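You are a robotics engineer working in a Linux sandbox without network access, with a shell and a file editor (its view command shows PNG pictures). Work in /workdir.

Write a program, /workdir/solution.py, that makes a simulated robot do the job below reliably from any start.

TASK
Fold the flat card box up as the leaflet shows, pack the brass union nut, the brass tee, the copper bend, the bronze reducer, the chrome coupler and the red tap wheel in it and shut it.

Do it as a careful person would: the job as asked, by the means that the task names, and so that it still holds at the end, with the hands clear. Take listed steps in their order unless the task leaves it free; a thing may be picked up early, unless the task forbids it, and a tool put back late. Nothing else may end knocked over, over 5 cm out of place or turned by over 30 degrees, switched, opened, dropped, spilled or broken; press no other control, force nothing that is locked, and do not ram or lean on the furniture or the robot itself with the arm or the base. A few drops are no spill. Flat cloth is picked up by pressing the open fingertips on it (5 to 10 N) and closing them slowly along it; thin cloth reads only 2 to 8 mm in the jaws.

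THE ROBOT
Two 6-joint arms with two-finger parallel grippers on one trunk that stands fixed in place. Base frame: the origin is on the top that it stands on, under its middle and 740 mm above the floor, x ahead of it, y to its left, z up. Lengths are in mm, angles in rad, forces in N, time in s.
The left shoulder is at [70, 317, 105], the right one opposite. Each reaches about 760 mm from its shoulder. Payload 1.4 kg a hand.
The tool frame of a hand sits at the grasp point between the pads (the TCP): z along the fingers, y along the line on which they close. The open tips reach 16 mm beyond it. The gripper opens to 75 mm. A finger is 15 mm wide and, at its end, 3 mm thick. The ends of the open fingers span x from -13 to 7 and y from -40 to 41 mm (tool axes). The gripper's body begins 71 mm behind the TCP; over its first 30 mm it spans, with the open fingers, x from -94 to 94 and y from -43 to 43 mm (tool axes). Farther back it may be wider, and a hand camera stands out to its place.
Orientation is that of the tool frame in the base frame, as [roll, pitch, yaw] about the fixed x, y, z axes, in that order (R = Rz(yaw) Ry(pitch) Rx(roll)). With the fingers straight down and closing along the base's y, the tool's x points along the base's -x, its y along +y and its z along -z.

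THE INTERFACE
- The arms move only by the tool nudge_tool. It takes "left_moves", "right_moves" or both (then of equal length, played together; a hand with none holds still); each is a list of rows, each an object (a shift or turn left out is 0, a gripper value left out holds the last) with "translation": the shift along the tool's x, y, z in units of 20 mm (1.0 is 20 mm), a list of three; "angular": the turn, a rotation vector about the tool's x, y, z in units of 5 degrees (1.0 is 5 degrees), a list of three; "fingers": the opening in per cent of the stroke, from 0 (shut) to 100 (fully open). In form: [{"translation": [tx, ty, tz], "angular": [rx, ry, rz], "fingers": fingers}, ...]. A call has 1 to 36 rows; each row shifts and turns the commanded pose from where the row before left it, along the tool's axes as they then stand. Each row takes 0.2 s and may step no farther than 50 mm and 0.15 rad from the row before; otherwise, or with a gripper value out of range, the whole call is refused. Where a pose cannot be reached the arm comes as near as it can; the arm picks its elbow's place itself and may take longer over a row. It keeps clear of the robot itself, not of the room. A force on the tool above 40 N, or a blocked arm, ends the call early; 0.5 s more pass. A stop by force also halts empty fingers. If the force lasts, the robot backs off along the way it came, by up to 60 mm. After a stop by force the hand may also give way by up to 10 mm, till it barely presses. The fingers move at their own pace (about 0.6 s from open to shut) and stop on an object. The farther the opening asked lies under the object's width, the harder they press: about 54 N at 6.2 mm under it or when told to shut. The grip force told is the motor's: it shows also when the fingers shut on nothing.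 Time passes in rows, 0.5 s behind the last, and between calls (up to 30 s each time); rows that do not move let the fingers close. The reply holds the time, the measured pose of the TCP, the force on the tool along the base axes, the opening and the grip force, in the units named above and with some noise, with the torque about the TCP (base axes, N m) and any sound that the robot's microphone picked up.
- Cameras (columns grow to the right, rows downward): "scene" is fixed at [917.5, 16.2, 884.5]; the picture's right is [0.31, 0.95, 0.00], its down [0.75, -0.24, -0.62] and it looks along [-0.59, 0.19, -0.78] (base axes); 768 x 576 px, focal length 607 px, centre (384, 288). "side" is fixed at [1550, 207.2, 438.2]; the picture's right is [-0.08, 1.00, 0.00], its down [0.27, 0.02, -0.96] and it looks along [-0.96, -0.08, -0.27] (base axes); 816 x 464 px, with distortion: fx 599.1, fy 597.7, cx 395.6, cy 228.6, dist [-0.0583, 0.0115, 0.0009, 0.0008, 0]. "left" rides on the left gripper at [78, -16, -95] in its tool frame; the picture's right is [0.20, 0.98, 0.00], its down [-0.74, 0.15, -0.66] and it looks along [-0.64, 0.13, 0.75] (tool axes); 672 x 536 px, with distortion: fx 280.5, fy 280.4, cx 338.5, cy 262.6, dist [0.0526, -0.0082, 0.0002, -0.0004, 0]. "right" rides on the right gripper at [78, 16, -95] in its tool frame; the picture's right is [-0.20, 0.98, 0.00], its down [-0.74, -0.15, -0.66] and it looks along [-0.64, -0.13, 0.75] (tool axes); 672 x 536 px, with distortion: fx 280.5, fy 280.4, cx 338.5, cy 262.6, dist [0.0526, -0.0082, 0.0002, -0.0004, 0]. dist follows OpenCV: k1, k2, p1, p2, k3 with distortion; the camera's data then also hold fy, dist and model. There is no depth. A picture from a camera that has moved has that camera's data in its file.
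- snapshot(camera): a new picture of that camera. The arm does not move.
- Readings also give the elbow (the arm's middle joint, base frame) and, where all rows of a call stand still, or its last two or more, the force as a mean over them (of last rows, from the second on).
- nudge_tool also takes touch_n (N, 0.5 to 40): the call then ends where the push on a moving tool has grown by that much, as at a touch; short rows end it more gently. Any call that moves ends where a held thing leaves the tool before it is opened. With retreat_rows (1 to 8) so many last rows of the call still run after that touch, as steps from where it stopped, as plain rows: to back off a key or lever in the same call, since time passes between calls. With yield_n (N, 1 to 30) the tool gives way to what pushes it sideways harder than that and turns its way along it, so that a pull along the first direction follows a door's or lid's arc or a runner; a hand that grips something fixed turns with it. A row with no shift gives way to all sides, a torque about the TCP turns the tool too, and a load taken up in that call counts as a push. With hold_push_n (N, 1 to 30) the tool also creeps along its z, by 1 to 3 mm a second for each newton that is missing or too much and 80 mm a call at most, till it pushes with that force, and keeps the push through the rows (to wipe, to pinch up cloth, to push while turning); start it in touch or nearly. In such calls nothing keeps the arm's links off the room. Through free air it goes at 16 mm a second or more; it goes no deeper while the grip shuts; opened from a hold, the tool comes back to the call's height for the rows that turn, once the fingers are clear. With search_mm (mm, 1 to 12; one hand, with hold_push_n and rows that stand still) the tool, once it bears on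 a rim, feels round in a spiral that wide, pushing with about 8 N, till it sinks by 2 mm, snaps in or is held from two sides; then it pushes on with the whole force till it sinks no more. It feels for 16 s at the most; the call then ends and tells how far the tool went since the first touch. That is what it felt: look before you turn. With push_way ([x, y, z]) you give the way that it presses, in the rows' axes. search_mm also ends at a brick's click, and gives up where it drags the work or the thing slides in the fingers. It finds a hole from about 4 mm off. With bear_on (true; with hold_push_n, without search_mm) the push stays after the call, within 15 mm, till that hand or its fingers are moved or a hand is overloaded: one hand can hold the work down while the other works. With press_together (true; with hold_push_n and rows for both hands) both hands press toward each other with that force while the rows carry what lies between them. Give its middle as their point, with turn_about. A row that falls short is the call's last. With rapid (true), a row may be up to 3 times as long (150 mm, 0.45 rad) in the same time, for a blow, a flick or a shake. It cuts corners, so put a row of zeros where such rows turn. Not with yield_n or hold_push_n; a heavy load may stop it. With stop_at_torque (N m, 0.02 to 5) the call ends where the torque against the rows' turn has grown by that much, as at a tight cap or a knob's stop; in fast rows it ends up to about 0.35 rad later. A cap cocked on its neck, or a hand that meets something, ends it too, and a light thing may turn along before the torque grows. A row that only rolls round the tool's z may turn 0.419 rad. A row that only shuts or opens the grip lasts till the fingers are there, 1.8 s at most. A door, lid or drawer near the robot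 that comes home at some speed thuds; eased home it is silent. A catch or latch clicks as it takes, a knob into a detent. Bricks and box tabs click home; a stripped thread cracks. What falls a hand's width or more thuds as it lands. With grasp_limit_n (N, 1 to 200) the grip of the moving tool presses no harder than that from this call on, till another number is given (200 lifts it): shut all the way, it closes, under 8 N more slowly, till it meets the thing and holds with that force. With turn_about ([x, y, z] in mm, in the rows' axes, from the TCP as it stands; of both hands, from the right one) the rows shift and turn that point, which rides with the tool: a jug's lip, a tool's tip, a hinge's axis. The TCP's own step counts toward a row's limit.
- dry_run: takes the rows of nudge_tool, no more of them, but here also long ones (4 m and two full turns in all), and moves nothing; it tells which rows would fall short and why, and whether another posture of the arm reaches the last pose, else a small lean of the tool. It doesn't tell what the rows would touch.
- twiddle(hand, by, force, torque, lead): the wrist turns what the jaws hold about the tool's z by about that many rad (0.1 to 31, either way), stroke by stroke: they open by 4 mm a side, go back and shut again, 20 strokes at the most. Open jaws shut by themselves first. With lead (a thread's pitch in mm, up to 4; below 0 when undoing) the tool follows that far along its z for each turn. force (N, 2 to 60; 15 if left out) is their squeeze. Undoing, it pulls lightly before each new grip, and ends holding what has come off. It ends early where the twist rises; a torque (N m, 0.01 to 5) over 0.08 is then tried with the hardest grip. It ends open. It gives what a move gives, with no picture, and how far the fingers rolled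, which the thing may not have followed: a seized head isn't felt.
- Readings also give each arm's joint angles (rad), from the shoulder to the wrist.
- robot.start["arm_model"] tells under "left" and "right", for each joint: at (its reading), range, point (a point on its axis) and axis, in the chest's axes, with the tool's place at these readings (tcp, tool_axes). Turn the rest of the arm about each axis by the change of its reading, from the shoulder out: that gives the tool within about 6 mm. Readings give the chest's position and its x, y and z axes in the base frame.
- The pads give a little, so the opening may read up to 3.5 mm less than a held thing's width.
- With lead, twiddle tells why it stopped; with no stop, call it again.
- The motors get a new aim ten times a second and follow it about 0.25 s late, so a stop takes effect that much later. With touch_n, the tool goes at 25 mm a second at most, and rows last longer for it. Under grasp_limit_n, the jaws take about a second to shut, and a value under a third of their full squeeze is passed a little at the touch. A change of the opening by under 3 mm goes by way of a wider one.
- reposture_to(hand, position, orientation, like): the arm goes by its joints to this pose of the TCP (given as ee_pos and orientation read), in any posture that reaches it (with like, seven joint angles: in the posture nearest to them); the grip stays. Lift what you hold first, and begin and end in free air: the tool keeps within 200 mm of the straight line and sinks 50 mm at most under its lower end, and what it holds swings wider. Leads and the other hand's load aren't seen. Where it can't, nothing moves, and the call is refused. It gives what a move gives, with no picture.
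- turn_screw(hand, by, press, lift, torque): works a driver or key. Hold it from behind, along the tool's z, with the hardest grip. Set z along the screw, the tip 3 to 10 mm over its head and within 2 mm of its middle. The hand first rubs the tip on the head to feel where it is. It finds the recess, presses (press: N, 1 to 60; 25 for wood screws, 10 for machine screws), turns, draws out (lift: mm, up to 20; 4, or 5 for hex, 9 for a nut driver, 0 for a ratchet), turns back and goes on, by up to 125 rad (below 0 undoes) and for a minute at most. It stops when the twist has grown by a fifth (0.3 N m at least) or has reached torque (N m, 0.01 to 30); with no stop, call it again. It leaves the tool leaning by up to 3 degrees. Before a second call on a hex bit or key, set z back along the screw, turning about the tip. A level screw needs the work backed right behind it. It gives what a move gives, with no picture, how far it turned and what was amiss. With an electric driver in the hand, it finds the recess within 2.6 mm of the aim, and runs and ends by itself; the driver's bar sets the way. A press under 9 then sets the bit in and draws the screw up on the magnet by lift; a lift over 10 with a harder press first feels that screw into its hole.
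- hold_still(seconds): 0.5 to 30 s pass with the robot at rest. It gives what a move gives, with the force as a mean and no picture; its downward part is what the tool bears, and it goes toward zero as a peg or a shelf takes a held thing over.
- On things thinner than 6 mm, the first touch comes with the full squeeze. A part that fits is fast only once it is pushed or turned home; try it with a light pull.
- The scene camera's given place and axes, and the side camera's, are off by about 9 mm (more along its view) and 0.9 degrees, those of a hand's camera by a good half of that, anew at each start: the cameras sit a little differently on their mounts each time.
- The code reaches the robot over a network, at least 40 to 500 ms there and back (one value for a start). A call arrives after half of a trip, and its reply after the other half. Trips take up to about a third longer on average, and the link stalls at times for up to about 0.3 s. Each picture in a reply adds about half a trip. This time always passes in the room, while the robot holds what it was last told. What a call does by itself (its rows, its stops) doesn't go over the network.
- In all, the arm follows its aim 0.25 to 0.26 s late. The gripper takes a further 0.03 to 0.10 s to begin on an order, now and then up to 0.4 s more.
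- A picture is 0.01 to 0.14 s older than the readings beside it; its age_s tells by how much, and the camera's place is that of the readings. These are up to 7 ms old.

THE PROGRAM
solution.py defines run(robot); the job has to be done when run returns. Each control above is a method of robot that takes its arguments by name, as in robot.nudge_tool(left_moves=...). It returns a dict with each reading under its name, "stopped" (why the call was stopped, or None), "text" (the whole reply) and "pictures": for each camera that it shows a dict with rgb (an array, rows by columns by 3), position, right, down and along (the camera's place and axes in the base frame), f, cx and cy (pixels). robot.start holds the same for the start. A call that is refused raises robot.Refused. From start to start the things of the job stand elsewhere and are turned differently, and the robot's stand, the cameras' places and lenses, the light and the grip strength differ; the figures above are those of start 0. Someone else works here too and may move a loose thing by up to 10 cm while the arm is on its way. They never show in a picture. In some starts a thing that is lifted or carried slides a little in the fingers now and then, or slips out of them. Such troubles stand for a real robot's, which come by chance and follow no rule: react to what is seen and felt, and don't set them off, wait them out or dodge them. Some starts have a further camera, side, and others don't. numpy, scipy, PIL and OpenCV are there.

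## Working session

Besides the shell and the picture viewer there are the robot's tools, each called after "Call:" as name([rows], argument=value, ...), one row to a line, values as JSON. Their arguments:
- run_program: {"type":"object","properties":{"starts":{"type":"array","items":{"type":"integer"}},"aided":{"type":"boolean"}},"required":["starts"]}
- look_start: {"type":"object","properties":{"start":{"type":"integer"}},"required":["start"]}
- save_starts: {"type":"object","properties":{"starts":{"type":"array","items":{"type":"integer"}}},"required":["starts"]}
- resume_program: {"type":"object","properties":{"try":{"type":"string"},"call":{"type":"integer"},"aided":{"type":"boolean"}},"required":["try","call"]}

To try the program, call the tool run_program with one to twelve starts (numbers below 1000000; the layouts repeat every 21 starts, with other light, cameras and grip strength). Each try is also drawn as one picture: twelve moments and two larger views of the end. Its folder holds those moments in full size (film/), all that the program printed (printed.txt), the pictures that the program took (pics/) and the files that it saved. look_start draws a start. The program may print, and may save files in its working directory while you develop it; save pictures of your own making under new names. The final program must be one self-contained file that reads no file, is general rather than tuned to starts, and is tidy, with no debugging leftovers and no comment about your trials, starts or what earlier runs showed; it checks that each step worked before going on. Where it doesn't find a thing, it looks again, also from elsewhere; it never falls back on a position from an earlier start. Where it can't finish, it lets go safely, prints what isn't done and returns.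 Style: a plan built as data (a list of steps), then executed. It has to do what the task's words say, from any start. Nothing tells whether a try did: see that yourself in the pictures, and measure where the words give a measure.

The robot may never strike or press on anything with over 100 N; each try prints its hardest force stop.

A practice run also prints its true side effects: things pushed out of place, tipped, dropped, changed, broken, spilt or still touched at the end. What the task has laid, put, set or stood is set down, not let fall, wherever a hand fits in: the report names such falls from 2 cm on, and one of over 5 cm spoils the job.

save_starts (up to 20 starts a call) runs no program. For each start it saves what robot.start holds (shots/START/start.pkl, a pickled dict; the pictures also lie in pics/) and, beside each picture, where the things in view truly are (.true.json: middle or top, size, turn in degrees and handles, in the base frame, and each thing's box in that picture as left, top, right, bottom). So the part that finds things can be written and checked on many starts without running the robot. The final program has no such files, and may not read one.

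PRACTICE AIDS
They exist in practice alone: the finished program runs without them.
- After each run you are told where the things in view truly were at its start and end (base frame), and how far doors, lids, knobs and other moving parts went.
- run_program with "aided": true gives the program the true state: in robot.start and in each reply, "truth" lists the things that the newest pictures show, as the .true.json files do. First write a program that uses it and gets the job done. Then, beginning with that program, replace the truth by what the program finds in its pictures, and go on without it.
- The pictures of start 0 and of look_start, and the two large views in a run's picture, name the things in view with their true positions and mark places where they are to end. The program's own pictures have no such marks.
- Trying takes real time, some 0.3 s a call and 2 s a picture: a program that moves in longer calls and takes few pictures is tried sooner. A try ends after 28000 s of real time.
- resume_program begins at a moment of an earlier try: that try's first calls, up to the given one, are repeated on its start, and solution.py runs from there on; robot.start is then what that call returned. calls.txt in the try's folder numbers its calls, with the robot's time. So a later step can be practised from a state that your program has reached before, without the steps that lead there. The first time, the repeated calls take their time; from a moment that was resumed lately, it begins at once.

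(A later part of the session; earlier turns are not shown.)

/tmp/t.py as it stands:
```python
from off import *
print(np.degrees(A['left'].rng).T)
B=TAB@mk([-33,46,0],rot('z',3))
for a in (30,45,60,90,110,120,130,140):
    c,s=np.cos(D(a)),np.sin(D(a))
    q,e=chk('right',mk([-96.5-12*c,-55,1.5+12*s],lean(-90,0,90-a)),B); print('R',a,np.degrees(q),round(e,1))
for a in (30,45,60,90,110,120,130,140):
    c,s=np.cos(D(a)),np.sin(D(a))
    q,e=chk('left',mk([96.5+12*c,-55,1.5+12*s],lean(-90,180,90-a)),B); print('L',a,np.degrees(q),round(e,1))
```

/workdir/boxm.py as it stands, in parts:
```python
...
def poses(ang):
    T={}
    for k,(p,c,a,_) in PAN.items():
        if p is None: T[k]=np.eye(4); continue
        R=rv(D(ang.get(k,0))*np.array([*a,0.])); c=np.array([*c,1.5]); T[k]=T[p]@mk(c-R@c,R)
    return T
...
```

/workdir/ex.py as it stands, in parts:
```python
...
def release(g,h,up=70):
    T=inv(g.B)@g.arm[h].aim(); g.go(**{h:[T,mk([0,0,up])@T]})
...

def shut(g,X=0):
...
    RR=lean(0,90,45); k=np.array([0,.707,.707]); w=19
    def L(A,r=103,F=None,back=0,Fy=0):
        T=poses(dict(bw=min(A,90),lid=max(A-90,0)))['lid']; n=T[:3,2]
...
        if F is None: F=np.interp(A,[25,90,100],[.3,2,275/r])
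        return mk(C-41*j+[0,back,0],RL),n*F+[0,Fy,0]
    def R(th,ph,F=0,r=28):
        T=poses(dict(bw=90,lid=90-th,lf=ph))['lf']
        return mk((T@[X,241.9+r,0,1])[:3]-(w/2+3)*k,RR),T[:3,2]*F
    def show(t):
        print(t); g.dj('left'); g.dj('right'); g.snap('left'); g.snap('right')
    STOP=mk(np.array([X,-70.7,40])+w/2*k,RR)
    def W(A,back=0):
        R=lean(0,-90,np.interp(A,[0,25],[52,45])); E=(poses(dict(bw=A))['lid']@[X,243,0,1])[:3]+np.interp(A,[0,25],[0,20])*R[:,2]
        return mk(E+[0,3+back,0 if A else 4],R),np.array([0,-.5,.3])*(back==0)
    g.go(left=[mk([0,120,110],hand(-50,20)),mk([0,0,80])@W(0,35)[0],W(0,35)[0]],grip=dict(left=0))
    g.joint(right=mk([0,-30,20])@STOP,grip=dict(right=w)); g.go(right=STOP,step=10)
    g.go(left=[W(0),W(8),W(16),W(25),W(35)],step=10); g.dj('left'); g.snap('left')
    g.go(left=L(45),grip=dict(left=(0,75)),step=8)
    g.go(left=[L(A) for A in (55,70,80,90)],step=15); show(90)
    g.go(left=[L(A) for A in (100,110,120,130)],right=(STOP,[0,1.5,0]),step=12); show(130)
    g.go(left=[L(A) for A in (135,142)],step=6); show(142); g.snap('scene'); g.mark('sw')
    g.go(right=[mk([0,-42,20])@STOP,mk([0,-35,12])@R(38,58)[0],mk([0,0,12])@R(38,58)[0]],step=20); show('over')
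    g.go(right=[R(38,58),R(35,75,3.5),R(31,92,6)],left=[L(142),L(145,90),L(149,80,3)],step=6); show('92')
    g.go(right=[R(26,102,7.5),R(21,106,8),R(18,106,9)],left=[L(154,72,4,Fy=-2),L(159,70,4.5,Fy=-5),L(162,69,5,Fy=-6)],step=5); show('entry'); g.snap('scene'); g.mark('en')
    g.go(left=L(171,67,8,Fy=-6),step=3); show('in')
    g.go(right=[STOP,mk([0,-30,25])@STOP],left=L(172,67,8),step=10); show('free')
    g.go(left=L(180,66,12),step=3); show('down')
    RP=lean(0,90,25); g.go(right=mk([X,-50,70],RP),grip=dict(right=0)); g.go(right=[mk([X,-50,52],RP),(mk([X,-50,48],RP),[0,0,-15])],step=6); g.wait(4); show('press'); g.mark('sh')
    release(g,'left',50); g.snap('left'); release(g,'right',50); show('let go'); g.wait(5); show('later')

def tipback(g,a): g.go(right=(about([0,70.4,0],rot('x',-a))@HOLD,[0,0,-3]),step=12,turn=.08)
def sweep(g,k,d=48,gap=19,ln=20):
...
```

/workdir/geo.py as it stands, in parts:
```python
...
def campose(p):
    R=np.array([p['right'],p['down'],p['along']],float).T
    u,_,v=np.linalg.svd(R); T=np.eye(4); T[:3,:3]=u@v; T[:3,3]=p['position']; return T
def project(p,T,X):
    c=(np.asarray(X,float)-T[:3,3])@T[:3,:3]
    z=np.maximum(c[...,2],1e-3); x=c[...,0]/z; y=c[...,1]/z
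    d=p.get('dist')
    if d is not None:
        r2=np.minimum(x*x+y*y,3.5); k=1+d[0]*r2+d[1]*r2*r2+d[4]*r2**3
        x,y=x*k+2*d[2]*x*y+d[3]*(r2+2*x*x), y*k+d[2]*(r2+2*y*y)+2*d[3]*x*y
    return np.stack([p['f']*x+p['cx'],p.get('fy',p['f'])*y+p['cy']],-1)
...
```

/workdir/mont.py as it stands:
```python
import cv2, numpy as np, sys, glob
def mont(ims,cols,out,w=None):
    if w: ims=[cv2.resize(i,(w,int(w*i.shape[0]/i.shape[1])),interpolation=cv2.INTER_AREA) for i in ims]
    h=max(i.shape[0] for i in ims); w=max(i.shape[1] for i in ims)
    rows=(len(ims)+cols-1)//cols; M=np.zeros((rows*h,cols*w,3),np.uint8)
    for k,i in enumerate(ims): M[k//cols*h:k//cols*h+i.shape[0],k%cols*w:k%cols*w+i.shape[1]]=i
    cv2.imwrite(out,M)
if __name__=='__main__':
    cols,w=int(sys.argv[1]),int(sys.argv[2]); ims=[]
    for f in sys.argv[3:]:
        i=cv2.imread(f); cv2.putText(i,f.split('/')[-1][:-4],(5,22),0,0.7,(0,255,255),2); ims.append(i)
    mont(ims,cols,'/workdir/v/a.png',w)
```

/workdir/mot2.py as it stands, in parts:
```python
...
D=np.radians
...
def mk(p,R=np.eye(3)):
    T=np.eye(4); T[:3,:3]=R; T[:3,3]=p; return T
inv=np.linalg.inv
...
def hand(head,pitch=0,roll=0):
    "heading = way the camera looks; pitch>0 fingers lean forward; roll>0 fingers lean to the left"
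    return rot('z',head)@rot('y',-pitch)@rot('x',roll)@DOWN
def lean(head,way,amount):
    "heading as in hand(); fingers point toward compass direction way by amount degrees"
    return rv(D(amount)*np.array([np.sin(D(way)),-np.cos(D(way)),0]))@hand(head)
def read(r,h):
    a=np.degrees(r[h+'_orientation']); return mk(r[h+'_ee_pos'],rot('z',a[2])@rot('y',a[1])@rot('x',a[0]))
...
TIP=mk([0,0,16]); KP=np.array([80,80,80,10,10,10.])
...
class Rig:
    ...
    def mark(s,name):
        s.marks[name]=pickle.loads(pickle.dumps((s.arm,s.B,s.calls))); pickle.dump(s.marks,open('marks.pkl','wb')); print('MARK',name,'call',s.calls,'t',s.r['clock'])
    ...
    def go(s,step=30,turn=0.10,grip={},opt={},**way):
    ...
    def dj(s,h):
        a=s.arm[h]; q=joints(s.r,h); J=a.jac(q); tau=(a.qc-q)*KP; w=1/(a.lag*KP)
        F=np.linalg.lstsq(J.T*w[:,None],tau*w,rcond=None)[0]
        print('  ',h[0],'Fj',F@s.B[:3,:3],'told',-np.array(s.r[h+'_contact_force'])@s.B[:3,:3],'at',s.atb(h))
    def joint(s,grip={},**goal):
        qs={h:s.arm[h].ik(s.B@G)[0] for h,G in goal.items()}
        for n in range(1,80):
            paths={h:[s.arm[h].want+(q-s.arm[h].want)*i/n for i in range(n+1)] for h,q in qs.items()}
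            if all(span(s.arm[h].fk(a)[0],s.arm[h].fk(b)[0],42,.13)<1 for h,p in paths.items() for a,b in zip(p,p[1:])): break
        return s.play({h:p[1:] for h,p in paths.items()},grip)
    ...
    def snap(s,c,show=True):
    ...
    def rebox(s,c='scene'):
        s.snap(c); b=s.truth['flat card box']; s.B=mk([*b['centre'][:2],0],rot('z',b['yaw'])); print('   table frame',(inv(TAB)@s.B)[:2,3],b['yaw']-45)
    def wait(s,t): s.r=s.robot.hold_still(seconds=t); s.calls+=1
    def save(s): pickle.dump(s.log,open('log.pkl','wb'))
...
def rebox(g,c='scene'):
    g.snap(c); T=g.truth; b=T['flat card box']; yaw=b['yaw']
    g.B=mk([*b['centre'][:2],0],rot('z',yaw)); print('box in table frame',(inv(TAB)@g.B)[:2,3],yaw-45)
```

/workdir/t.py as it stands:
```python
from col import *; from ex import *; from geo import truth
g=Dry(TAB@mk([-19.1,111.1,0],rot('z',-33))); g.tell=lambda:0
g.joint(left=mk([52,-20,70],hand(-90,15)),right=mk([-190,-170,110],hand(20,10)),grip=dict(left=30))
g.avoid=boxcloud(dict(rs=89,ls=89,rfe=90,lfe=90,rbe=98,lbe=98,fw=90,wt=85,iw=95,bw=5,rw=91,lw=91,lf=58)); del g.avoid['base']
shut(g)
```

View /workdir/v/a.png

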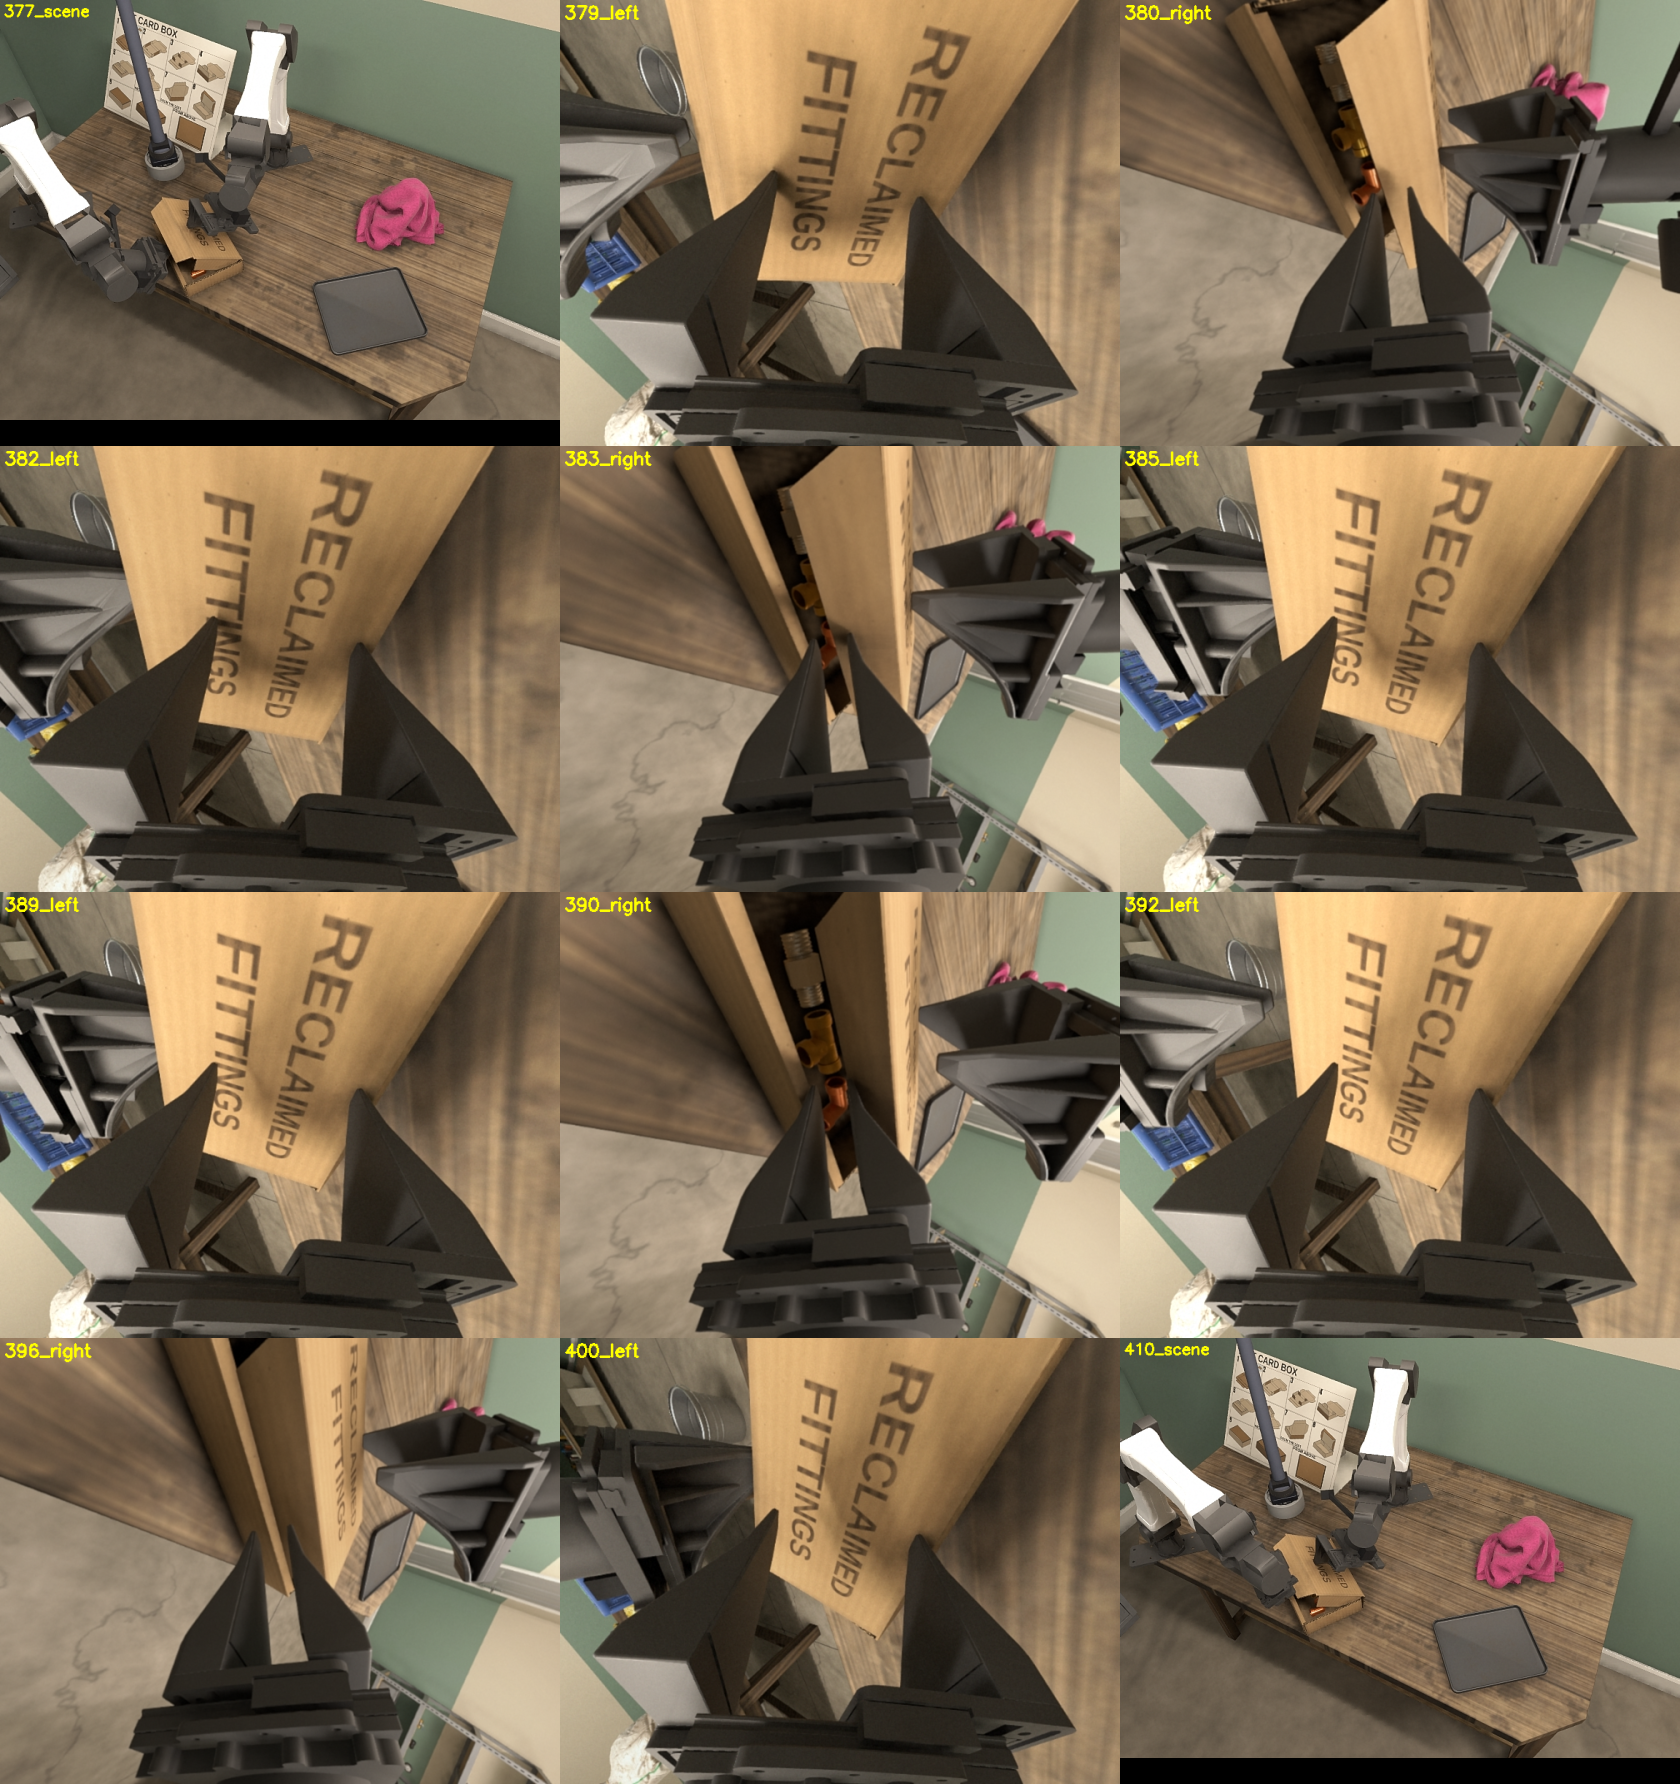

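```bash
cd /workdir; python3 - <<'E'
s=open('ex.py').read()
a=s.index("def shut(g"); b=s.index("def tipback")
s=s[:a]+'''def shut(g,X=0):
    RL=lean(0,-90,30); j=np.array([0,-np.cos(D(30)),np.sin(D(30))]); f=RL[:,2]
    RR=lean(0,90,45); k=np.array([0,.707,.707]); w=19
    def L(A,r=98,F=None,Fy=0):
        T=poses(dict(bw=min(A,90),lid=max(A-90,0)))['lid']; n=T[:3,2]
        C=(T@[X,113.9+r,0,1])[:3] if A>55 else (T@[X,243,0,1])[:3]+20*f-5*j
        if F is None: F=np.interp(A,[25,90,100],[.5,2,275/r])
        return mk(C-np.interp(A,[140,170],[3.5,-3.5])*j,RL),n*F+[0,Fy,0]
    def R(th,ph,F=0,r=28):
        T=poses(dict(bw=90,lid=90-th,lf=ph))['lf']
        return mk((T@[X,241.9+r,0,1])[:3]-(w/2+3)*k,RR),T[:3,2]*F
    def show(t):
        print(t); g.dj('left'); g.dj('right'); g.snap('right')
    STOP=mk(np.array([X,-70.7,40])+w/2*k,RR)
    def W(A,back=0):
        R=lean(0,-90,np.interp(A,[0,25],[52,45])); E=(poses(dict(bw=A))['lid']@[X,243,0,1])[:3]+np.interp(A,[0,25],[0,20])*R[:,2]
        return mk(E+[0,3+back,0 if A else 4],R),np.array([0,-.5,.3])*(back==0)
    g.go(left=[mk([0,120,110],hand(-50,20)),mk([0,0,80])@W(0,35)[0],W(0,35)[0]],grip=dict(left=0))
    g.joint(right=mk([0,-30,20])@STOP,grip=dict(right=w)); g.go(right=STOP,step=10)
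    g.go(left=[W(0),W(8),W(16),W(25),W(35)]+[L(A) for A in (45,55,70,80,90)],step=12); show(90)
    g.go(left=[L(A) for A in (100,110,120,130,135,142)],right=(STOP,[0,1.5,0]),step=12); show(142); g.mark('sw')
    g.go(right=[mk([0,-42,20])@STOP,mk([0,-35,12])@R(38,58)[0],mk([0,0,12])@R(38,58)[0]],step=20); show('over')
    g.go(right=[R(38,58),R(35,75,2.5),R(31,92,4.5)],left=[L(142),L(145,Fy=-1),L(149,Fy=-2)],step=6); show('92')
    g.go(right=[R(26,102,5.5),R(21,106,6),R(18,106,6)],left=[L(154,Fy=-2.5),L(159,Fy=-2.5),L(162,F=3.5,Fy=-2.5)],step=5); show('entry'); g.mark('en')
    g.go(left=L(171,F=5,Fy=-2.5),step=3); show('in')
    g.go(right=[STOP,mk([0,-30,25])@STOP],left=L(172,F=5,Fy=-1),step=10); show('free')
    g.go(left=L(180,F=15,Fy=-2),step=3); show('down'); g.wait(4); show('press'); g.mark('sh')
    release(g,'left',90); show('let go'); g.wait(5); show('later'); g.snap('left')

'''+s[b:]
open('ex.py','w').write(s)
E
python3 t.py | cut -c1-170 | grep rows | sort -k4 | awk '{print $4,$5,$6}' | tr '\n' ' '
cat > solution.py <<'E'
import sys; sys.path.insert(0,'/workdir')
from ex import *
def run(robot):
    g=Rig(robot,('041_start0','pk')); g.rebox('left')
    shut(g)
    g.snap('scene'); g.save()
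E
```

```text
(134, 'body', 'body') (137, 'body', 'f1') (153, 'f2', 'f1') (23, 'f2', 'f1') (23, 'f2', 'f1') (337, 'f2', 'f1') (34, 'f2', 'f1') (370, 'f2', 'f1') (40, 'f2', 'f1') (49, 'f2', 'f1') (53, 'f2', 'f1') (54, 'f2', 'f1') (67, 'f2', 'f1') 
```

Call:
resume_program(try="041_start0", call=306, aided=true)

```text
start 0: the program ran to its end; ended at 573 s after 28 calls; force stops 0; side effects: none; picture: runs/042_start0/film.png
truly, at the start (base frame, mm): flat card box middle [255.0, 144.0, 2.0], turned 40.0 degrees; brass union nut middle [527.0, 415.0, 12.0], turned -96.0 degrees; flat card box inside top [254.0, 145.0, 3.0], turned 40.0 degrees; brass tee middle [520.0, 353.0, 14.0], turned -96.0 degrees; copper bend middle [514.0, 283.0, 13.0], turned -96.0 degrees; bronze reducer middle [597.0, 408.0, 14.0], turned -96.0 degrees; chrome coupler middle [591.0, 346.0, 14.0], turned -96.0 degrees; red tap wheel middle [585.0, 284.0, 13.0], turned -96.0 degrees; pink t-shirt middle [361.0, 523.0, 35.0], its own corners (two of the hem, then the upper outer ends) [[415.0, 462.0, 2.0], [349.0, 503.0, 1.0], [419.0, 604.0, 1.0], [353.0, 428.0, 3.0]], the middle of its top edge [334.0, 625.0, 2.0], 17% lying open; flat card box right lid wing middle [223.0, 353.0, 2.0], turned to 0.0 degrees (shut 90.0, open 0.0); flat card box lid flap middle [89.0, 344.0, 2.0], turned to 0.0 degrees (shut 90.0, open 0.0); flat card box lid middle [141.0, 281.0, 2.0], turned to -0.0 degrees (shut 90.0, open 0.0); flat card box right back ear middle [289.0, 290.0, 2.0], turned to 0.0 degrees (shut 90.0, open 0.0); flat card box inner wall middle [346.0, 34.0, 2.0], turned to 0.0 degrees (shut 90.0, open 0.0); flat card box back wall middle [197.0, 214.0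, 2.0], turned to -0.0 degrees (shut 90.0, open 0.0); flat card box left front ear middle [224.0, -5.0, 2.0], turned to -0.0 degrees (shut 90.0, open 0.0)
truly, at the end (base frame, mm): flat card box middle [301.0, 34.0, 2.0], turned 12.0 degrees; brass union nut middle [343.0, 75.0, 11.0], turned 161.0 degrees; flat card box inside top [301.0, 36.0, 3.0], turned 12.0 degrees; brass tee middle [300.0, 12.0, 13.0], turned -169.0 degrees; copper bend middle [354.0, 20.0, 12.0], turned -170.0 degrees; bronze reducer middle [242.0, 59.0, 13.0], turned 161.0 degrees; chrome coupler middle [251.0, 7.0, 13.0], turned -169.0 degrees; red tap wheel middle [291.0, 65.0, 12.0], turned -169.0 degrees; flat card box wall top middle [315.0, -30.0, 47.0], turned to 82.9 degrees (shut 90.0, open 0.0); flat card box front wall middle [316.0, -33.0, 24.0], turned to 89.5 degrees (shut 90.0, open 0.0); flat card box inner wall middle [314.0, -27.0, 25.0], turned to 97.4 degrees (shut 90.0, open 0.0); flat card box lid flap middle [313.0, -22.0, 22.0], turned to 82.7 degrees (shut 90.0, open 0.0); flat card box lid middle [300.0, 41.0, 43.0], turned to 95.4 degrees (shut 90.0, open 0.0); flat card box right lid wing middle [389.0, 58.0, 26.0], turned to 93.1 degrees (shut 90.0, open 0.0); flat card box right side middle [396.0, 54.0, 24.0], turned to 89.7 degrees (shut 90.0, open 0.0); flat card box left side middle [207.0, 15.0, 24.0], turned to 89.7 degrees (shut 90.0, open 0.0)
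truly, parts that move: flat card box right lid wing turns from 90 (shut) to 0 (open) degrees: 0 at the start, 0 to 94.4 on the way, 93.1 at the end; flat card box lid flap turns from 90 (shut) to 0 (open) degrees: 0 at the start, 0 to 96.3 on the way, 82.7 at the end; flat card box lid turns from 90 (shut) to 0 (open) degrees: -0 at the start, -0.7 to 95.4 on the way, 95.4 at the end; flat card box right back ear turns from 90 (shut) to 0 (open) degrees: 0 at the start, 0 to 98.1 on the way, 98 at the end; flat card box inner wall turns from 90 (shut) to 0 (open) degrees: 0 at the start, 0 to 98.2 on the way, 97.4 at the end; flat card box back wall turns from 90 (shut) to 0 (open) degrees: -0 at the start, -0 to 90.9 on the way, 88.7 at the end; flat card box left front ear turns from 90 (shut) to 0 (open) degrees: -0 at the start, -0 to 89.6 on the way, 89.6 at the end; flat card box front wall turns from 90 (shut) to 0 (open) degrees: 90 at the start, 89.4 to 90 on the way, 89.5 at the end
=91
142
   l Fj [-0.  -1.1 -2.3] told [-0.2  0.  -2.2] at [  0.  -10.5 103.7]
   r Fj [-0.2  2.9 -2.2] told [ 2.   0.8 -1.5] at [ -4.  -63.7  44.2]
    lidabs 143    bw 91    r 302 29 2 12.0 0 wt=82 iw=98 lid=52 lf=58 rlw=94 llw=91
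MARK sw call 314 t 542.5
over
   l Fj [-0.  -1.1 -2.3] told [-1.3 -0.8 -1.9] at [  0.  -10.5 103.7]
   r Fj [-0.2  2.3 -2.8] told [-2.8 -0.1 -0.8] at [ -2.9 -69.3 119.5]
    lidabs 143    bw 91    r 302 29 2 12.0 0 lf=58 lid=52 wt=82 rlw=94 llw=91 iw=98 bw=91
92
   l Fj [ 0.  -2.3 -1.8] told [-1.1 -1.5 -2.3] at [  0.  -18.7  92.1]
   r Fj [-0.1  4.1 -3.2] told [-0.4  3.1 -2.3] at [ -3.5 -62.2  76. ]
    lidabs 153    bw 84    r 302 29 2 12.0 0 lf=87 lid=67 wt=82 iw=98 rlw=94
entry
   l Fj [-0.1 -3.5 -4.2] told [-0.7 -2.5 -3. ] at [  0.1 -30.3  76.7]
   r Fj [ 0.1  5.5 -2.5] told [ 0.3  4.  -3.4] at [ -2.7 -59.   53.7]
    lidabs 163    bw 85    r 302 33 2 12.0 0 wt=82 lf=96 iw=98 lid=78 rlw=94 llw=90
MARK en call 320 t 551.2
in
   l Fj [-0.3 -2.8 -4.6] told [-1.4 -1.6 -4.4] at [ -0.1 -33.   59.7]
   r Fj [-0.3  4.6 -1.6] told [-0.7  2.5  0.4] at [ -2.  -58.8  51.8]
    lidabs 172    bw 87    r 302 34 2 12.0 0 wt=82 lf=91 iw=98 lid=86 rlw=94 llw=90
free
   l Fj [-0.4 -0.6 -3.7] told [-1.8  0.4 -2.5] at [  0.1 -32.5  53.7]
   r Fj [-0.1 -1.3  1.4] told [-1.2 -1.1  0.2] at [  0.3 -95.   72.5]
    lidabs 175    bw 86    r 301 34 2 12.0 0 lid=89 lf=90 wt=82 iw=98 rlw=93 llw=90
down
   l Fj [ -0.6  -1.4 -12.8] told [ -1.9  -1.2 -15.3] at [  0.9 -30.   38.4]
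   r Fj [-0.2 -1.3  1.4] told [-0.2 -0.2  0.7] at [  0.3 -95.   72.8]
    lidabs 3    bw 89    r 301 35 2 12.0 0 lid=94 wt=83 lf=84 iw=98 rlw=93 bw=89
press
   l Fj [ -0.6  -1.3 -12.7] told [ -2.   -1.2 -14.9] at [  0.5 -29.6  37.9]
   r Fj [-0.2 -1.3  1.4] told [-0.4  0.5  0.2] at [  0.6 -94.9  73. ]
    lidabs 3    bw 88    r 301 34 2 12.0 0 lid=94 wt=83 lf=84 iw=98 rlw=93 bw=89
MARK sh call 328 t 563.6
let go
   l Fj [0.3 2.  3.4] told [-0.7 -0.1  2.3] at [  1.4 -35.7 139.3]
   r Fj [-0.2 -1.3  1.4] told [-0.5 -0.8  0.9] at [  0.6 -94.9  73. ]
    lidabs 3    bw 87    r 301 34 2 12.0 0 wt=83 iw=97 lf=83 lid=95 rlw=93
later
   l Fj [0.3 2.  3.3] told [ 0.4 -0.1  1.2] at [  1.4 -35.7 139.6]
   r Fj [-0.2 -0.9  1. ] told [-0.1 -0.7  0.9] at [  0.9 -95.5  73. ]
    lidabs 3    bw 87    r 301 34 2 12.0 0 wt=83 iw=97 lf=83 lid=95 rlw=93
    lidabs 3    bw 87    l 301 34 2 12.0 0 wt=83 iw=97 lf=83 lid=95 rlw=93
    lidabs 3    bw 87    s 301 34 2 12.0 0 wt=83 iw=97 lf=83 lid=95 rlw=93
```

```bash
cd /workdir; grep -n "heard\|!!" runs/042_start0/printed.txt; f=$(ls runs/042_start0/pics/*.png | tail -6); python3 mont.py 3 600 $f
```

```text
(no output)
```

View /workdir/v/a.png

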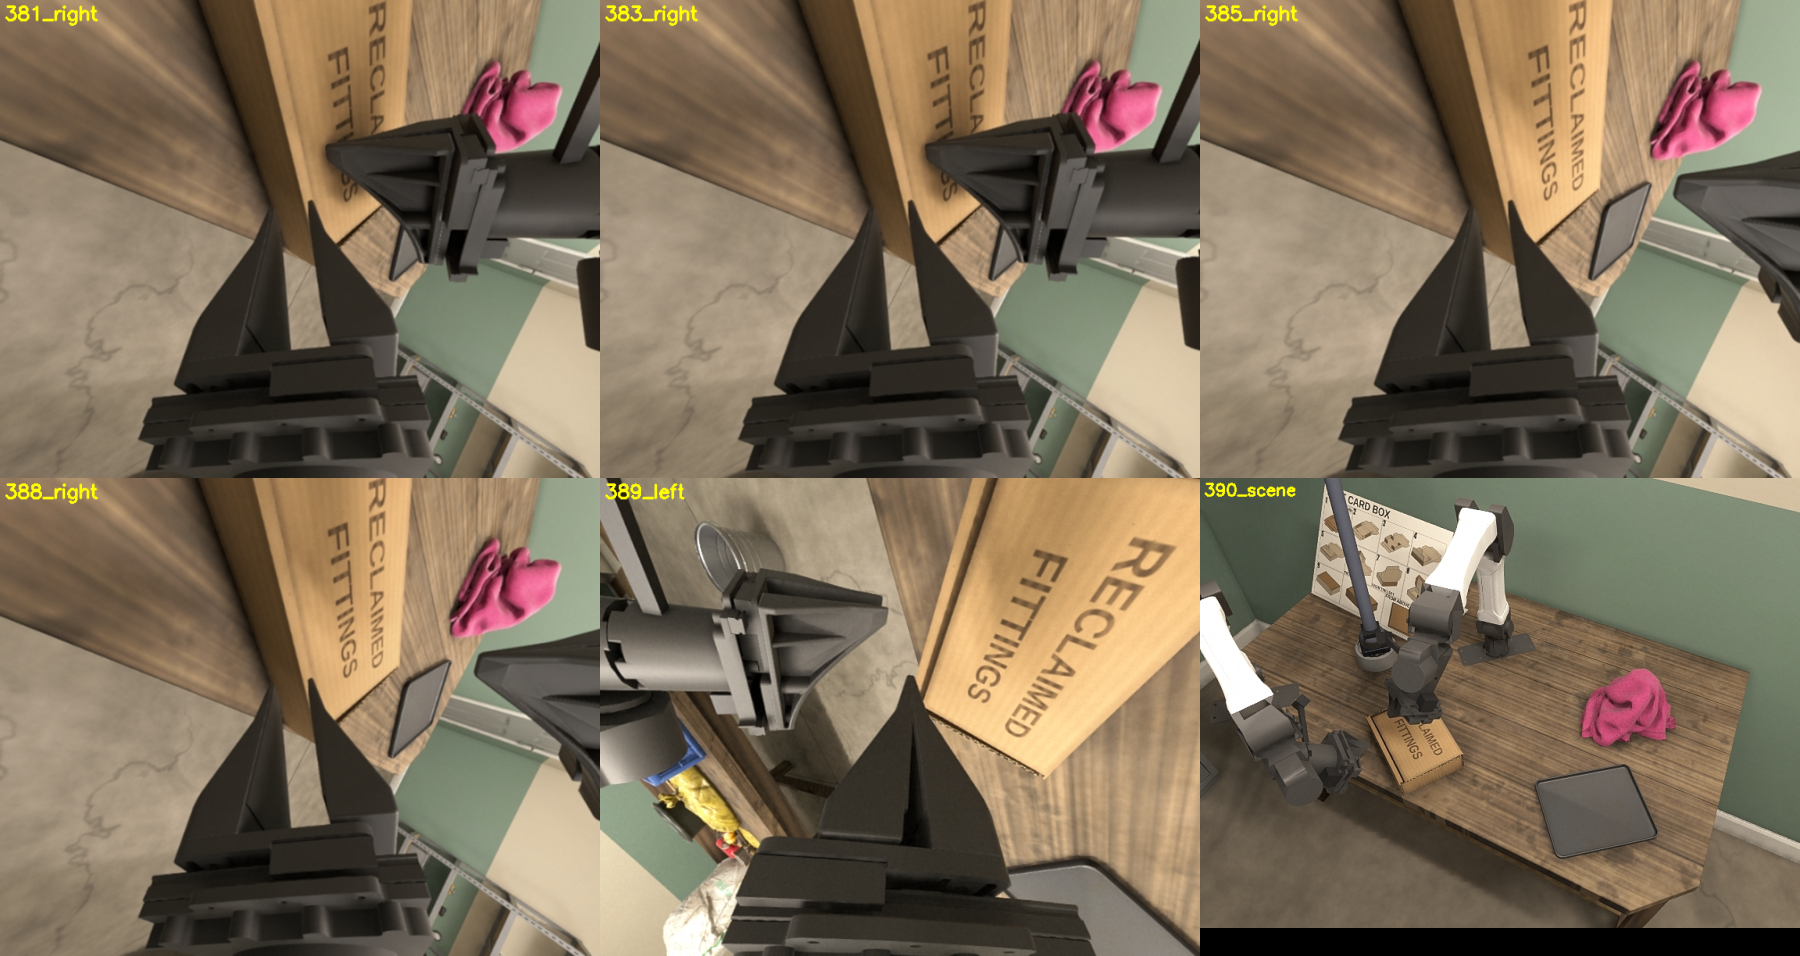

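```bash
cd /workdir; cat fit0.py fit1.py; cat runs/003_start0/solution.py; cat start0/pics/000_left.json; cp ex.py ex_good.py
```

```text
from geo import *
from mot import *
from scipy.ndimage import map_coordinates, gaussian_filter
from scipy.optimize import least_squares
log=pickle.load(open('runs/003_start0/log.pkl','rb'))[:28]
B=boxT([254.6,144.3],40.0)
half=np.array([(0,-162),(36,-162),(36,-165),(70,-165),(70,-162),(90.5,-162),(93.5,-121),(93.5,-116),(96.5,-116),(96.5,-69),(98.5,-69),(98.5,-123),(131,-123),(141,-105),(141,-67),(142,-67),(142,67),(141,67),(141,99),(131,117),(99,117),(99,69),(96.5,69),(96.5,115),(92,115),(92,119),(98,121),(109,130),(122,146),(130,161),(130,221),(93.5,235),(93.5,242),(87,242),(77.5,277),(0,277)],float)
slot=np.array([(36,-64),(36,-60),(71,-60),(71,-64),(36,-64)],float)
segs=[(a,b) for P in (half,slot) for a,b in zip(P[:-1],P[1:])]
pts=[];nrm=[];sid=[]
for k,(a,b) in enumerate(segs):
    L=np.linalg.norm(b-a)
    if L<3.5: continue
    n=max(1,int(L/4)); d=(b-a)/L
    for t in (np.arange(n)+.5)/n:
        for m in (1,-1):
            pts.append([*((a+(b-a)*t)*[m,1]),3]); nrm.append([d[1]*m,-d[0],0]); sid.append(k)
pts=np.array(pts);nrm=np.array(nrm);sid=np.array(sid)
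mask={h:cv2.dilate((np.percentile([l['pic']['rgb'][:,:,0] for l in log if l['cam']==h],90,axis=0)<125).astype(np.uint8),np.ones((11,11))) for h in H}
for h in H: mask[h][330:]=1
def search(p,T,P,rng,m):
    G=gaussian_filter(np.log(p['rgb'][:,:,:2].mean(2)+25.),0.7)
    u=project(p,T,P); t=project(p,T,P+np.cross(nrm,[0,0,1.])*.5)-u; n=np.c_[t[:,1],-t[:,0]]; n/=np.linalg.norm(n,axis=1)[:,None]+1e-9
    n*=np.sign(((project(p,T,P+nrm*.5)-u)*n).sum(1))[:,None]
    s=np.arange(-rng-1,rng+1.1,.5); Q=u[:,None]+n[:,None]*s[:,None]
    ok=(Q.min((1,2))>2)&(Q[:,:,0].max(1)<669)&(Q[:,:,1].max(1)<533)
    ok&=map_coordinates(m,[Q[...,1],Q[...,0]],order=0).max(1)==0
    V=np.exp(map_coordinates(G,[Q[...,1],Q[...,0]],order=1)); g=(V[:,:-2]-V[:,2:])/np.median(V,axis=1)[:,None]
    k=np.clip(g.argmax(1),1,g.shape[1]-2); i=np.arange(len(k)); a,b,c=g[i,k-1],g[i,k],g[i,k+1]
    o=s[1:-1][k]+.5*np.clip(.5*(a-c)/(a-2*b+c-1e-9),-1,1)
    return ok&(b>0.08),u+n*o[:,None],n
def upd(T,x): return T@mk(x[:3],rv(x[3:]/200))
Ts=[inv(B)@campose(l['pic']) for l in log]
off=np.zeros(len(segs))
for it,rng in enumerate([30,20,12,6,4,3,3,3]):
    P=pts+nrm*off[sid][:,None]; E=[]
    for j,l in enumerate(log):
        p=l['pic']; ok,u,n=search(p,Ts[j],P,rng,mask[l['cam']])
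        f=lambda x:((project(p,upd(Ts[j],x),P[ok])-u[ok])*n[ok]).sum(1)
        x=least_squares(lambda x:np.r_[f(x),x*.02],np.zeros(6),loss='cauchy',f_scale=max(rng/6,.4)).x
        r=f(x); Ts[j]=upd(Ts[j],x)
        sc=((project(p,Ts[j],P[ok]+nrm[ok])-project(p,Ts[j],P[ok]))*n[ok]).sum(1)
        E+=[np.c_[sid[ok],-r/sc,sc,P[ok]]]
        if it==7:
            d=Ts[j]@inv(inv(B)@campose(p)); Tt=B@d@inv(B)@read(l['r'],l['cam'])
            print(j,l['cam'],ok.sum(),'%.2f'%np.median(abs(r)),Tt[:3,3]-l['r'][l['cam']+'_ee_pos'],np.degrees(lg((B@d@inv(B))[:3,:3])))
    E=np.vstack(E)
    if it>=4:
        for k in range(len(segs)):
            e=E[(E[:,0]==k)&(E[:,2]>.7)]
            if len(e)>5: off[k]+=np.median(e[:,1])
for k,(a,b) in enumerate(segs): print(a,b,'%.2f'%off[k],(E[:,0]==k).sum())
pickle.dump([B@T for T in Ts],open('v/Ts.pkl','wb'))
s=3;acc=[]
for j,l in enumerate(log):
    p=dict(l['pic']); im=topview(p,Ts[j],np.eye(4),-160,160,-180,290,s).astype(np.float32)
    p['rgb']=1-mask[l['cam']]; w=topview(p,Ts[j],np.eye(4),-160,160,-180,290,s)
    xs,ys=np.meshgrid(np.arange(-160,160,1/s),np.arange(290,-180,-1/s))
    c=(np.stack([xs,ys,0*xs],-1)-Ts[j][:3,3])
    w=w*(c@Ts[j][:3,2]>0)*(200/np.linalg.norm(c,axis=2))**8
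    acc=[im*w[...,None],w] if j==0 else [acc[0]+im*w[...,None],acc[1]+w]
im=(acc[0]/(acc[1][...,None]+1e-9)).astype(np.uint8)[:,:,::-1].copy()
for q in pts+nrm*off[sid][:,None]: cv2.circle(im,(int(round((q[0]+160)*s)),int(round((290-q[1])*s))),1,(255,0,0),-1)
cv2.imwrite('v/a.png',im)
from geo import *
from mot import *
from scipy.optimize import least_squares
log=pickle.load(open('runs/003_start0/log.pkl','rb'))[:28]
Ts=pickle.load(open('v/Ts.pkl','rb'))
st=pickle.load(open('/workdir/shots/0/start.pkl','rb'))
K={h:Kin(st['arm_model'][h],np.array(st['chest position'])) for h in H}
np.set_printoptions(precision=2,suppress=True,linewidth=200)
def grav(k,q):
    T,A,P=k.fk(q,True)
    ms=[(1.4,(P[1]+P[2])/2,1),(1.0,(P[2]+P[3])/2,2),(0.45,(P[3]+P[4])/2,3),(0.4,P[5],4),(0.7,(T@[-40,0,-90,1])[:3],5)]
    return np.array([sum(m*np.cross(c-P[j],[0,0,-9.81e-3])@A[j] for m,c,l in ms if l>=j) for j in range(6)])
for h in H:
    L=[(l,T) for l,T in zip(log,Ts) if l['cam']==h]; k=K[h]
    C=inv(read(L[0][0]['r'],h))@campose(L[0][0]['pic']); print(h,C)
    for mode in (0,1,2):
        def res(x):
            o=[]
            for l,T in L:
                q=joints(l['r'],h); g=grav(k,q)
                qq=q+D(x[:6])+(mode>0)*D(x[12:18])*g+(mode>1)*D(x[18:24])*np.tanh(g/.05)
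                M=mk(x[24:27],rv(D(np.r_[x[27:29],0])))@k.fk(qq)@mk(x[6:9],rv(D(x[9:12])))
                G=T@inv(C)
                o.append(np.r_[G[:3,3]-M[:3,3],np.degrees(lg(G[:3,:3]@M[:3,:3].T))*3])
            return np.array(o)
        x=least_squares(lambda x:np.r_[res(x).ravel(),x[:6]*.1,x[6:9]*.1,x[9:12]*1,x[12:24]*.3,x[24:27]*.05,x[27:]*2],np.zeros(29)).x
        print(mode,x[:6],x[6:12],x[12:18],x[18:24],x[24:],res(x).std(0))
    print(np.c_[res(x),[grav(k,joints(l['r'],h)) for l,T in L]])
import sys; sys.path.insert(0,'/workdir')
from mot import *
def run(robot):
    g=Rig(robot)
    def az(h,p): d=np.array(p[:2])-g.kin[h].pt[0,:2]; return np.degrees(np.arctan2(d[1],d[0]))
    def P(h,p,dh=0,pitch=0,roll=0):
        T=mk(p,rot('z',az(h,p))@rot('y',-pitch)@rot('x',roll)@hand(dh))
        q,e=g.kin[h].ik(T)
        if e>1: print('unreach',h,p,e)
        return T
    g.go(left=[P('left',[190,500,190],0,10),P('left',[300,380,200],0,15),P('left',[280,200,170])],step=40)
    L=[([280,200,170],0,0,0),([250,140,160],0,0,0),([200,130,120],0,-10,0),([300,70,110],0,0,0),([300,70,110],70,0,0),([300,70,110],-70,0,0),
       ([250,140,80],90,0,0),([250,140,80],-90,0,0),([250,140,80],0,0,25),([250,140,80],0,0,-25),([330,160,60],0,0,0),([200,40,60],0,0,0),([250,140,160],0,0,0),([250,140,160],45,15,0)]
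    for a in L:
        g.go(left=P('left',*a)); g.snap('left'); print(a,g.at('left')[:3,3],np.degrees(lg(g.at('left')[:3,:3]@g.cmd['left'][:3,:3].T)),g.r['left_contact_force'])
    g.go(left=P('left',[300,330,200],0,15),right=[P('right',[350,-100,160],0,10)])
    L=[([280,0,150],0,5,0),([250,80,150],0,15,0),([200,40,120],0,0,0),([300,30,110],0,5,0),([300,30,110],70,5,0),([300,30,110],-70,5,0),
       ([230,80,80],90,10,0),([230,80,80],-90,10,0),([230,80,80],0,10,25),([230,80,80],0,10,-25),([330,100,60],0,20,0),([180,0,60],0,0,0),([250,80,150],0,15,0),([250,80,150],45,25,0)]
    for a in L:
        g.go(right=P('right',*a)); g.snap('right'); print(a,g.at('right')[:3,3],np.degrees(lg(g.at('right')[:3,:3]@g.cmd['right'][:3,:3].T)),g.r['right_contact_force'])
    g.go(right=P('right',[250,30,100],0,30),left=P('left',[280,200,100],0,0))
    for dh in (0,45,90):
        g.go(left=P('left',[280,200,100],dh,0)); g.snap('right')
    g.grip(left=0,right=0); g.snap('right'); g.snap('left'); g.snap('scene')
    g.save()
{"position": [84.0, 524.8, 217.5], "right": [-0.2052, 0.9787, 0.0094], "down": [0.7358, 0.148, 0.6608], "along": [0.6453, 0.1426, -0.7506], "f": 280.5, "cx": 338.5, "cy": 262.6, "fy": 280.4, "dist": [0.0526, -0.0082, 0.0002, -0.0004, 0], "model": "radial", "age_s": 0.032}
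```

```bash
cd /workdir; python3 fit1.py | grep -v "^ *\[" ; python3 fit1.py | grep -A4 -E "^(left|right)"; cat > s7.py <<'E'
from geo import *
from mot2 import *
from mont import mont
ims=[]
for i in (0,3,7,11):
  st=pickle.load(open(f'shots/{i}/start.pkl','rb'))
  for h in H:
    p=st['pictures'][h]; C=inv(read(st,h)@TIP)@campose(p)
    if i==0: print(h,C,st[h+'_gripper_width'])
    s=5; ys,zs=np.meshgrid(np.arange(-65,65,1/s),np.arange(10,-50,-1/s))
    uv=project(p,C,np.stack([ys*0+4,ys,zs],-1)).astype(np.float32)
    im=cv2.remap(p['rgb'],uv[...,0],uv[...,1],cv2.INTER_CUBIC)[:,:,::-1].copy()
    for y in (-37.5,37.5): cv2.line(im,(int((y+65)*s),10*s),(int((y+65)*s),60*s),(0,255,0),1)
    cv2.line(im,(0,50),(650,50),(0,255,0),1)
    ims.append(im)
mont(ims,2,'v/a.png')
E
python3 s7.py
```

```text
left [[  0.2   -0.74  -0.64  77.97]
0 [ 0.01 -0.29  0.13 -2.36  1.74 -4.11] [-7.36 -0.67  3.22  0.58  0.26  0.05] [ 0.  0. -0. -0.  0.  0.] [-0.  0. -0. -0. -0.  0.] [-10.53  -5.61  -1.96   0.41   0.14] [0.58 0.62 0.52 0.51 0.59 0.52]
1 [-0.   -0.67 -1.63 -2.8   1.77 -4.12] [-7.29 -0.82  4.89  0.61  0.3   0.05] [0.   0.05 0.44 0.52 0.43 0.75] [ 0.  0. -0. -0.  0.  0.] [-10.36  -5.91   1.48   0.38   0.13] [0.44 0.54 0.5  0.39 0.49 0.49]
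2 [ 0.01 -0.52 -1.12 -2.91  1.76 -4.1 ] [-7.08 -0.74  5.09  0.6   0.32  0.05] [-0.    0.04  0.37  0.07 -0.1   0.05] [-0.   -0.06 -0.12  0.14  0.11  1.06] [-10.33  -5.92   2.05   0.37   0.13] [0.43 0.5  0.46 0.37 0.45 0.35]
right [[ -0.2   -0.74  -0.64  78.02]
0 [ 0.78 -1.02  0.79  0.77  1.65  2.39] [ 1.37  5.05 -5.18 -0.38 -0.44 -0.01] [-0. -0. -0.  0. -0. -0.] [ 0. -0. -0.  0. -0. -0.] [ 6.36  2.03 -5.98  0.08 -0.05] [0.78 0.45 0.62 0.77 0.66 0.53]
1 [ 0.77 -2.17  0.48  0.66  1.59  2.39] [ 1.31  4.99 -2.55 -0.37 -0.44 -0.01] [0.   0.1  0.13 0.41 1.29 0.07] [ 0. -0.  0.  0. -0. -0.] [ 7.17  3.44 -3.77  0.24 -0.19] [0.73 0.46 0.57 0.55 0.56 0.53]
2 [ 0.89 -1.7   0.41 -0.73  1.55  2.51] [ 0.81  4.95 -2.36 -0.37 -0.63 -0.01] [-0.    0.08  0.09  0.27  3.35  0.01] [ 0.   -0.19  0.05  1.6  -0.57  0.3 ] [ 7.68  2.11 -3.63  0.13 -0.19] [0.68 0.42 0.56 0.4  0.45 0.52]
left [[  0.2   -0.74  -0.64  77.97]
 [  0.98   0.15   0.13 -16.61]
 [ -0.    -0.66   0.75 -94.44]
 [  0.     0.     0.     1.  ]]
0 [ 0.01 -0.29  0.13 -2.36  1.74 -4.11] [-7.36 -0.67  3.22  0.58  0.26  0.05] [ 0.  0. -0. -0.  0.  0.] [-0.  0. -0. -0. -0.  0.] [-10.53  -5.61  -1.96   0.41   0.14] [0.58 0.62 0.52 0.51 0.59 0.52]
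--
right [[ -0.2   -0.74  -0.64  78.02]
 [  0.98  -0.15  -0.14  16.82]
 [  0.    -0.66   0.75 -94.62]
 [  0.     0.     0.     1.  ]]
0 [ 0.78 -1.02  0.79  0.77  1.65  2.39] [ 1.37  5.05 -5.18 -0.38 -0.44 -0.01] [-0. -0. -0.  0. -0. -0.] [ 0. -0. -0.  0. -0. -0.] [ 6.36  2.03 -5.98  0.08 -0.05] [0.78 0.45 0.62 0.77 0.66 0.53]
left [[   0.2   -0.7   -0.6   78.3]
 [   1.     0.2    0.1  -15.7]
 [   0.    -0.7    0.8 -110.2]
 [   0.     0.     0.     1. ]] 74.9
right [[  -0.2   -0.7   -0.6   77.9]
 [   1.    -0.2   -0.1   16.2]
 [   0.    -0.7    0.8 -110.1]
 [   0.     0.     0.     1. ]] 74.9
```

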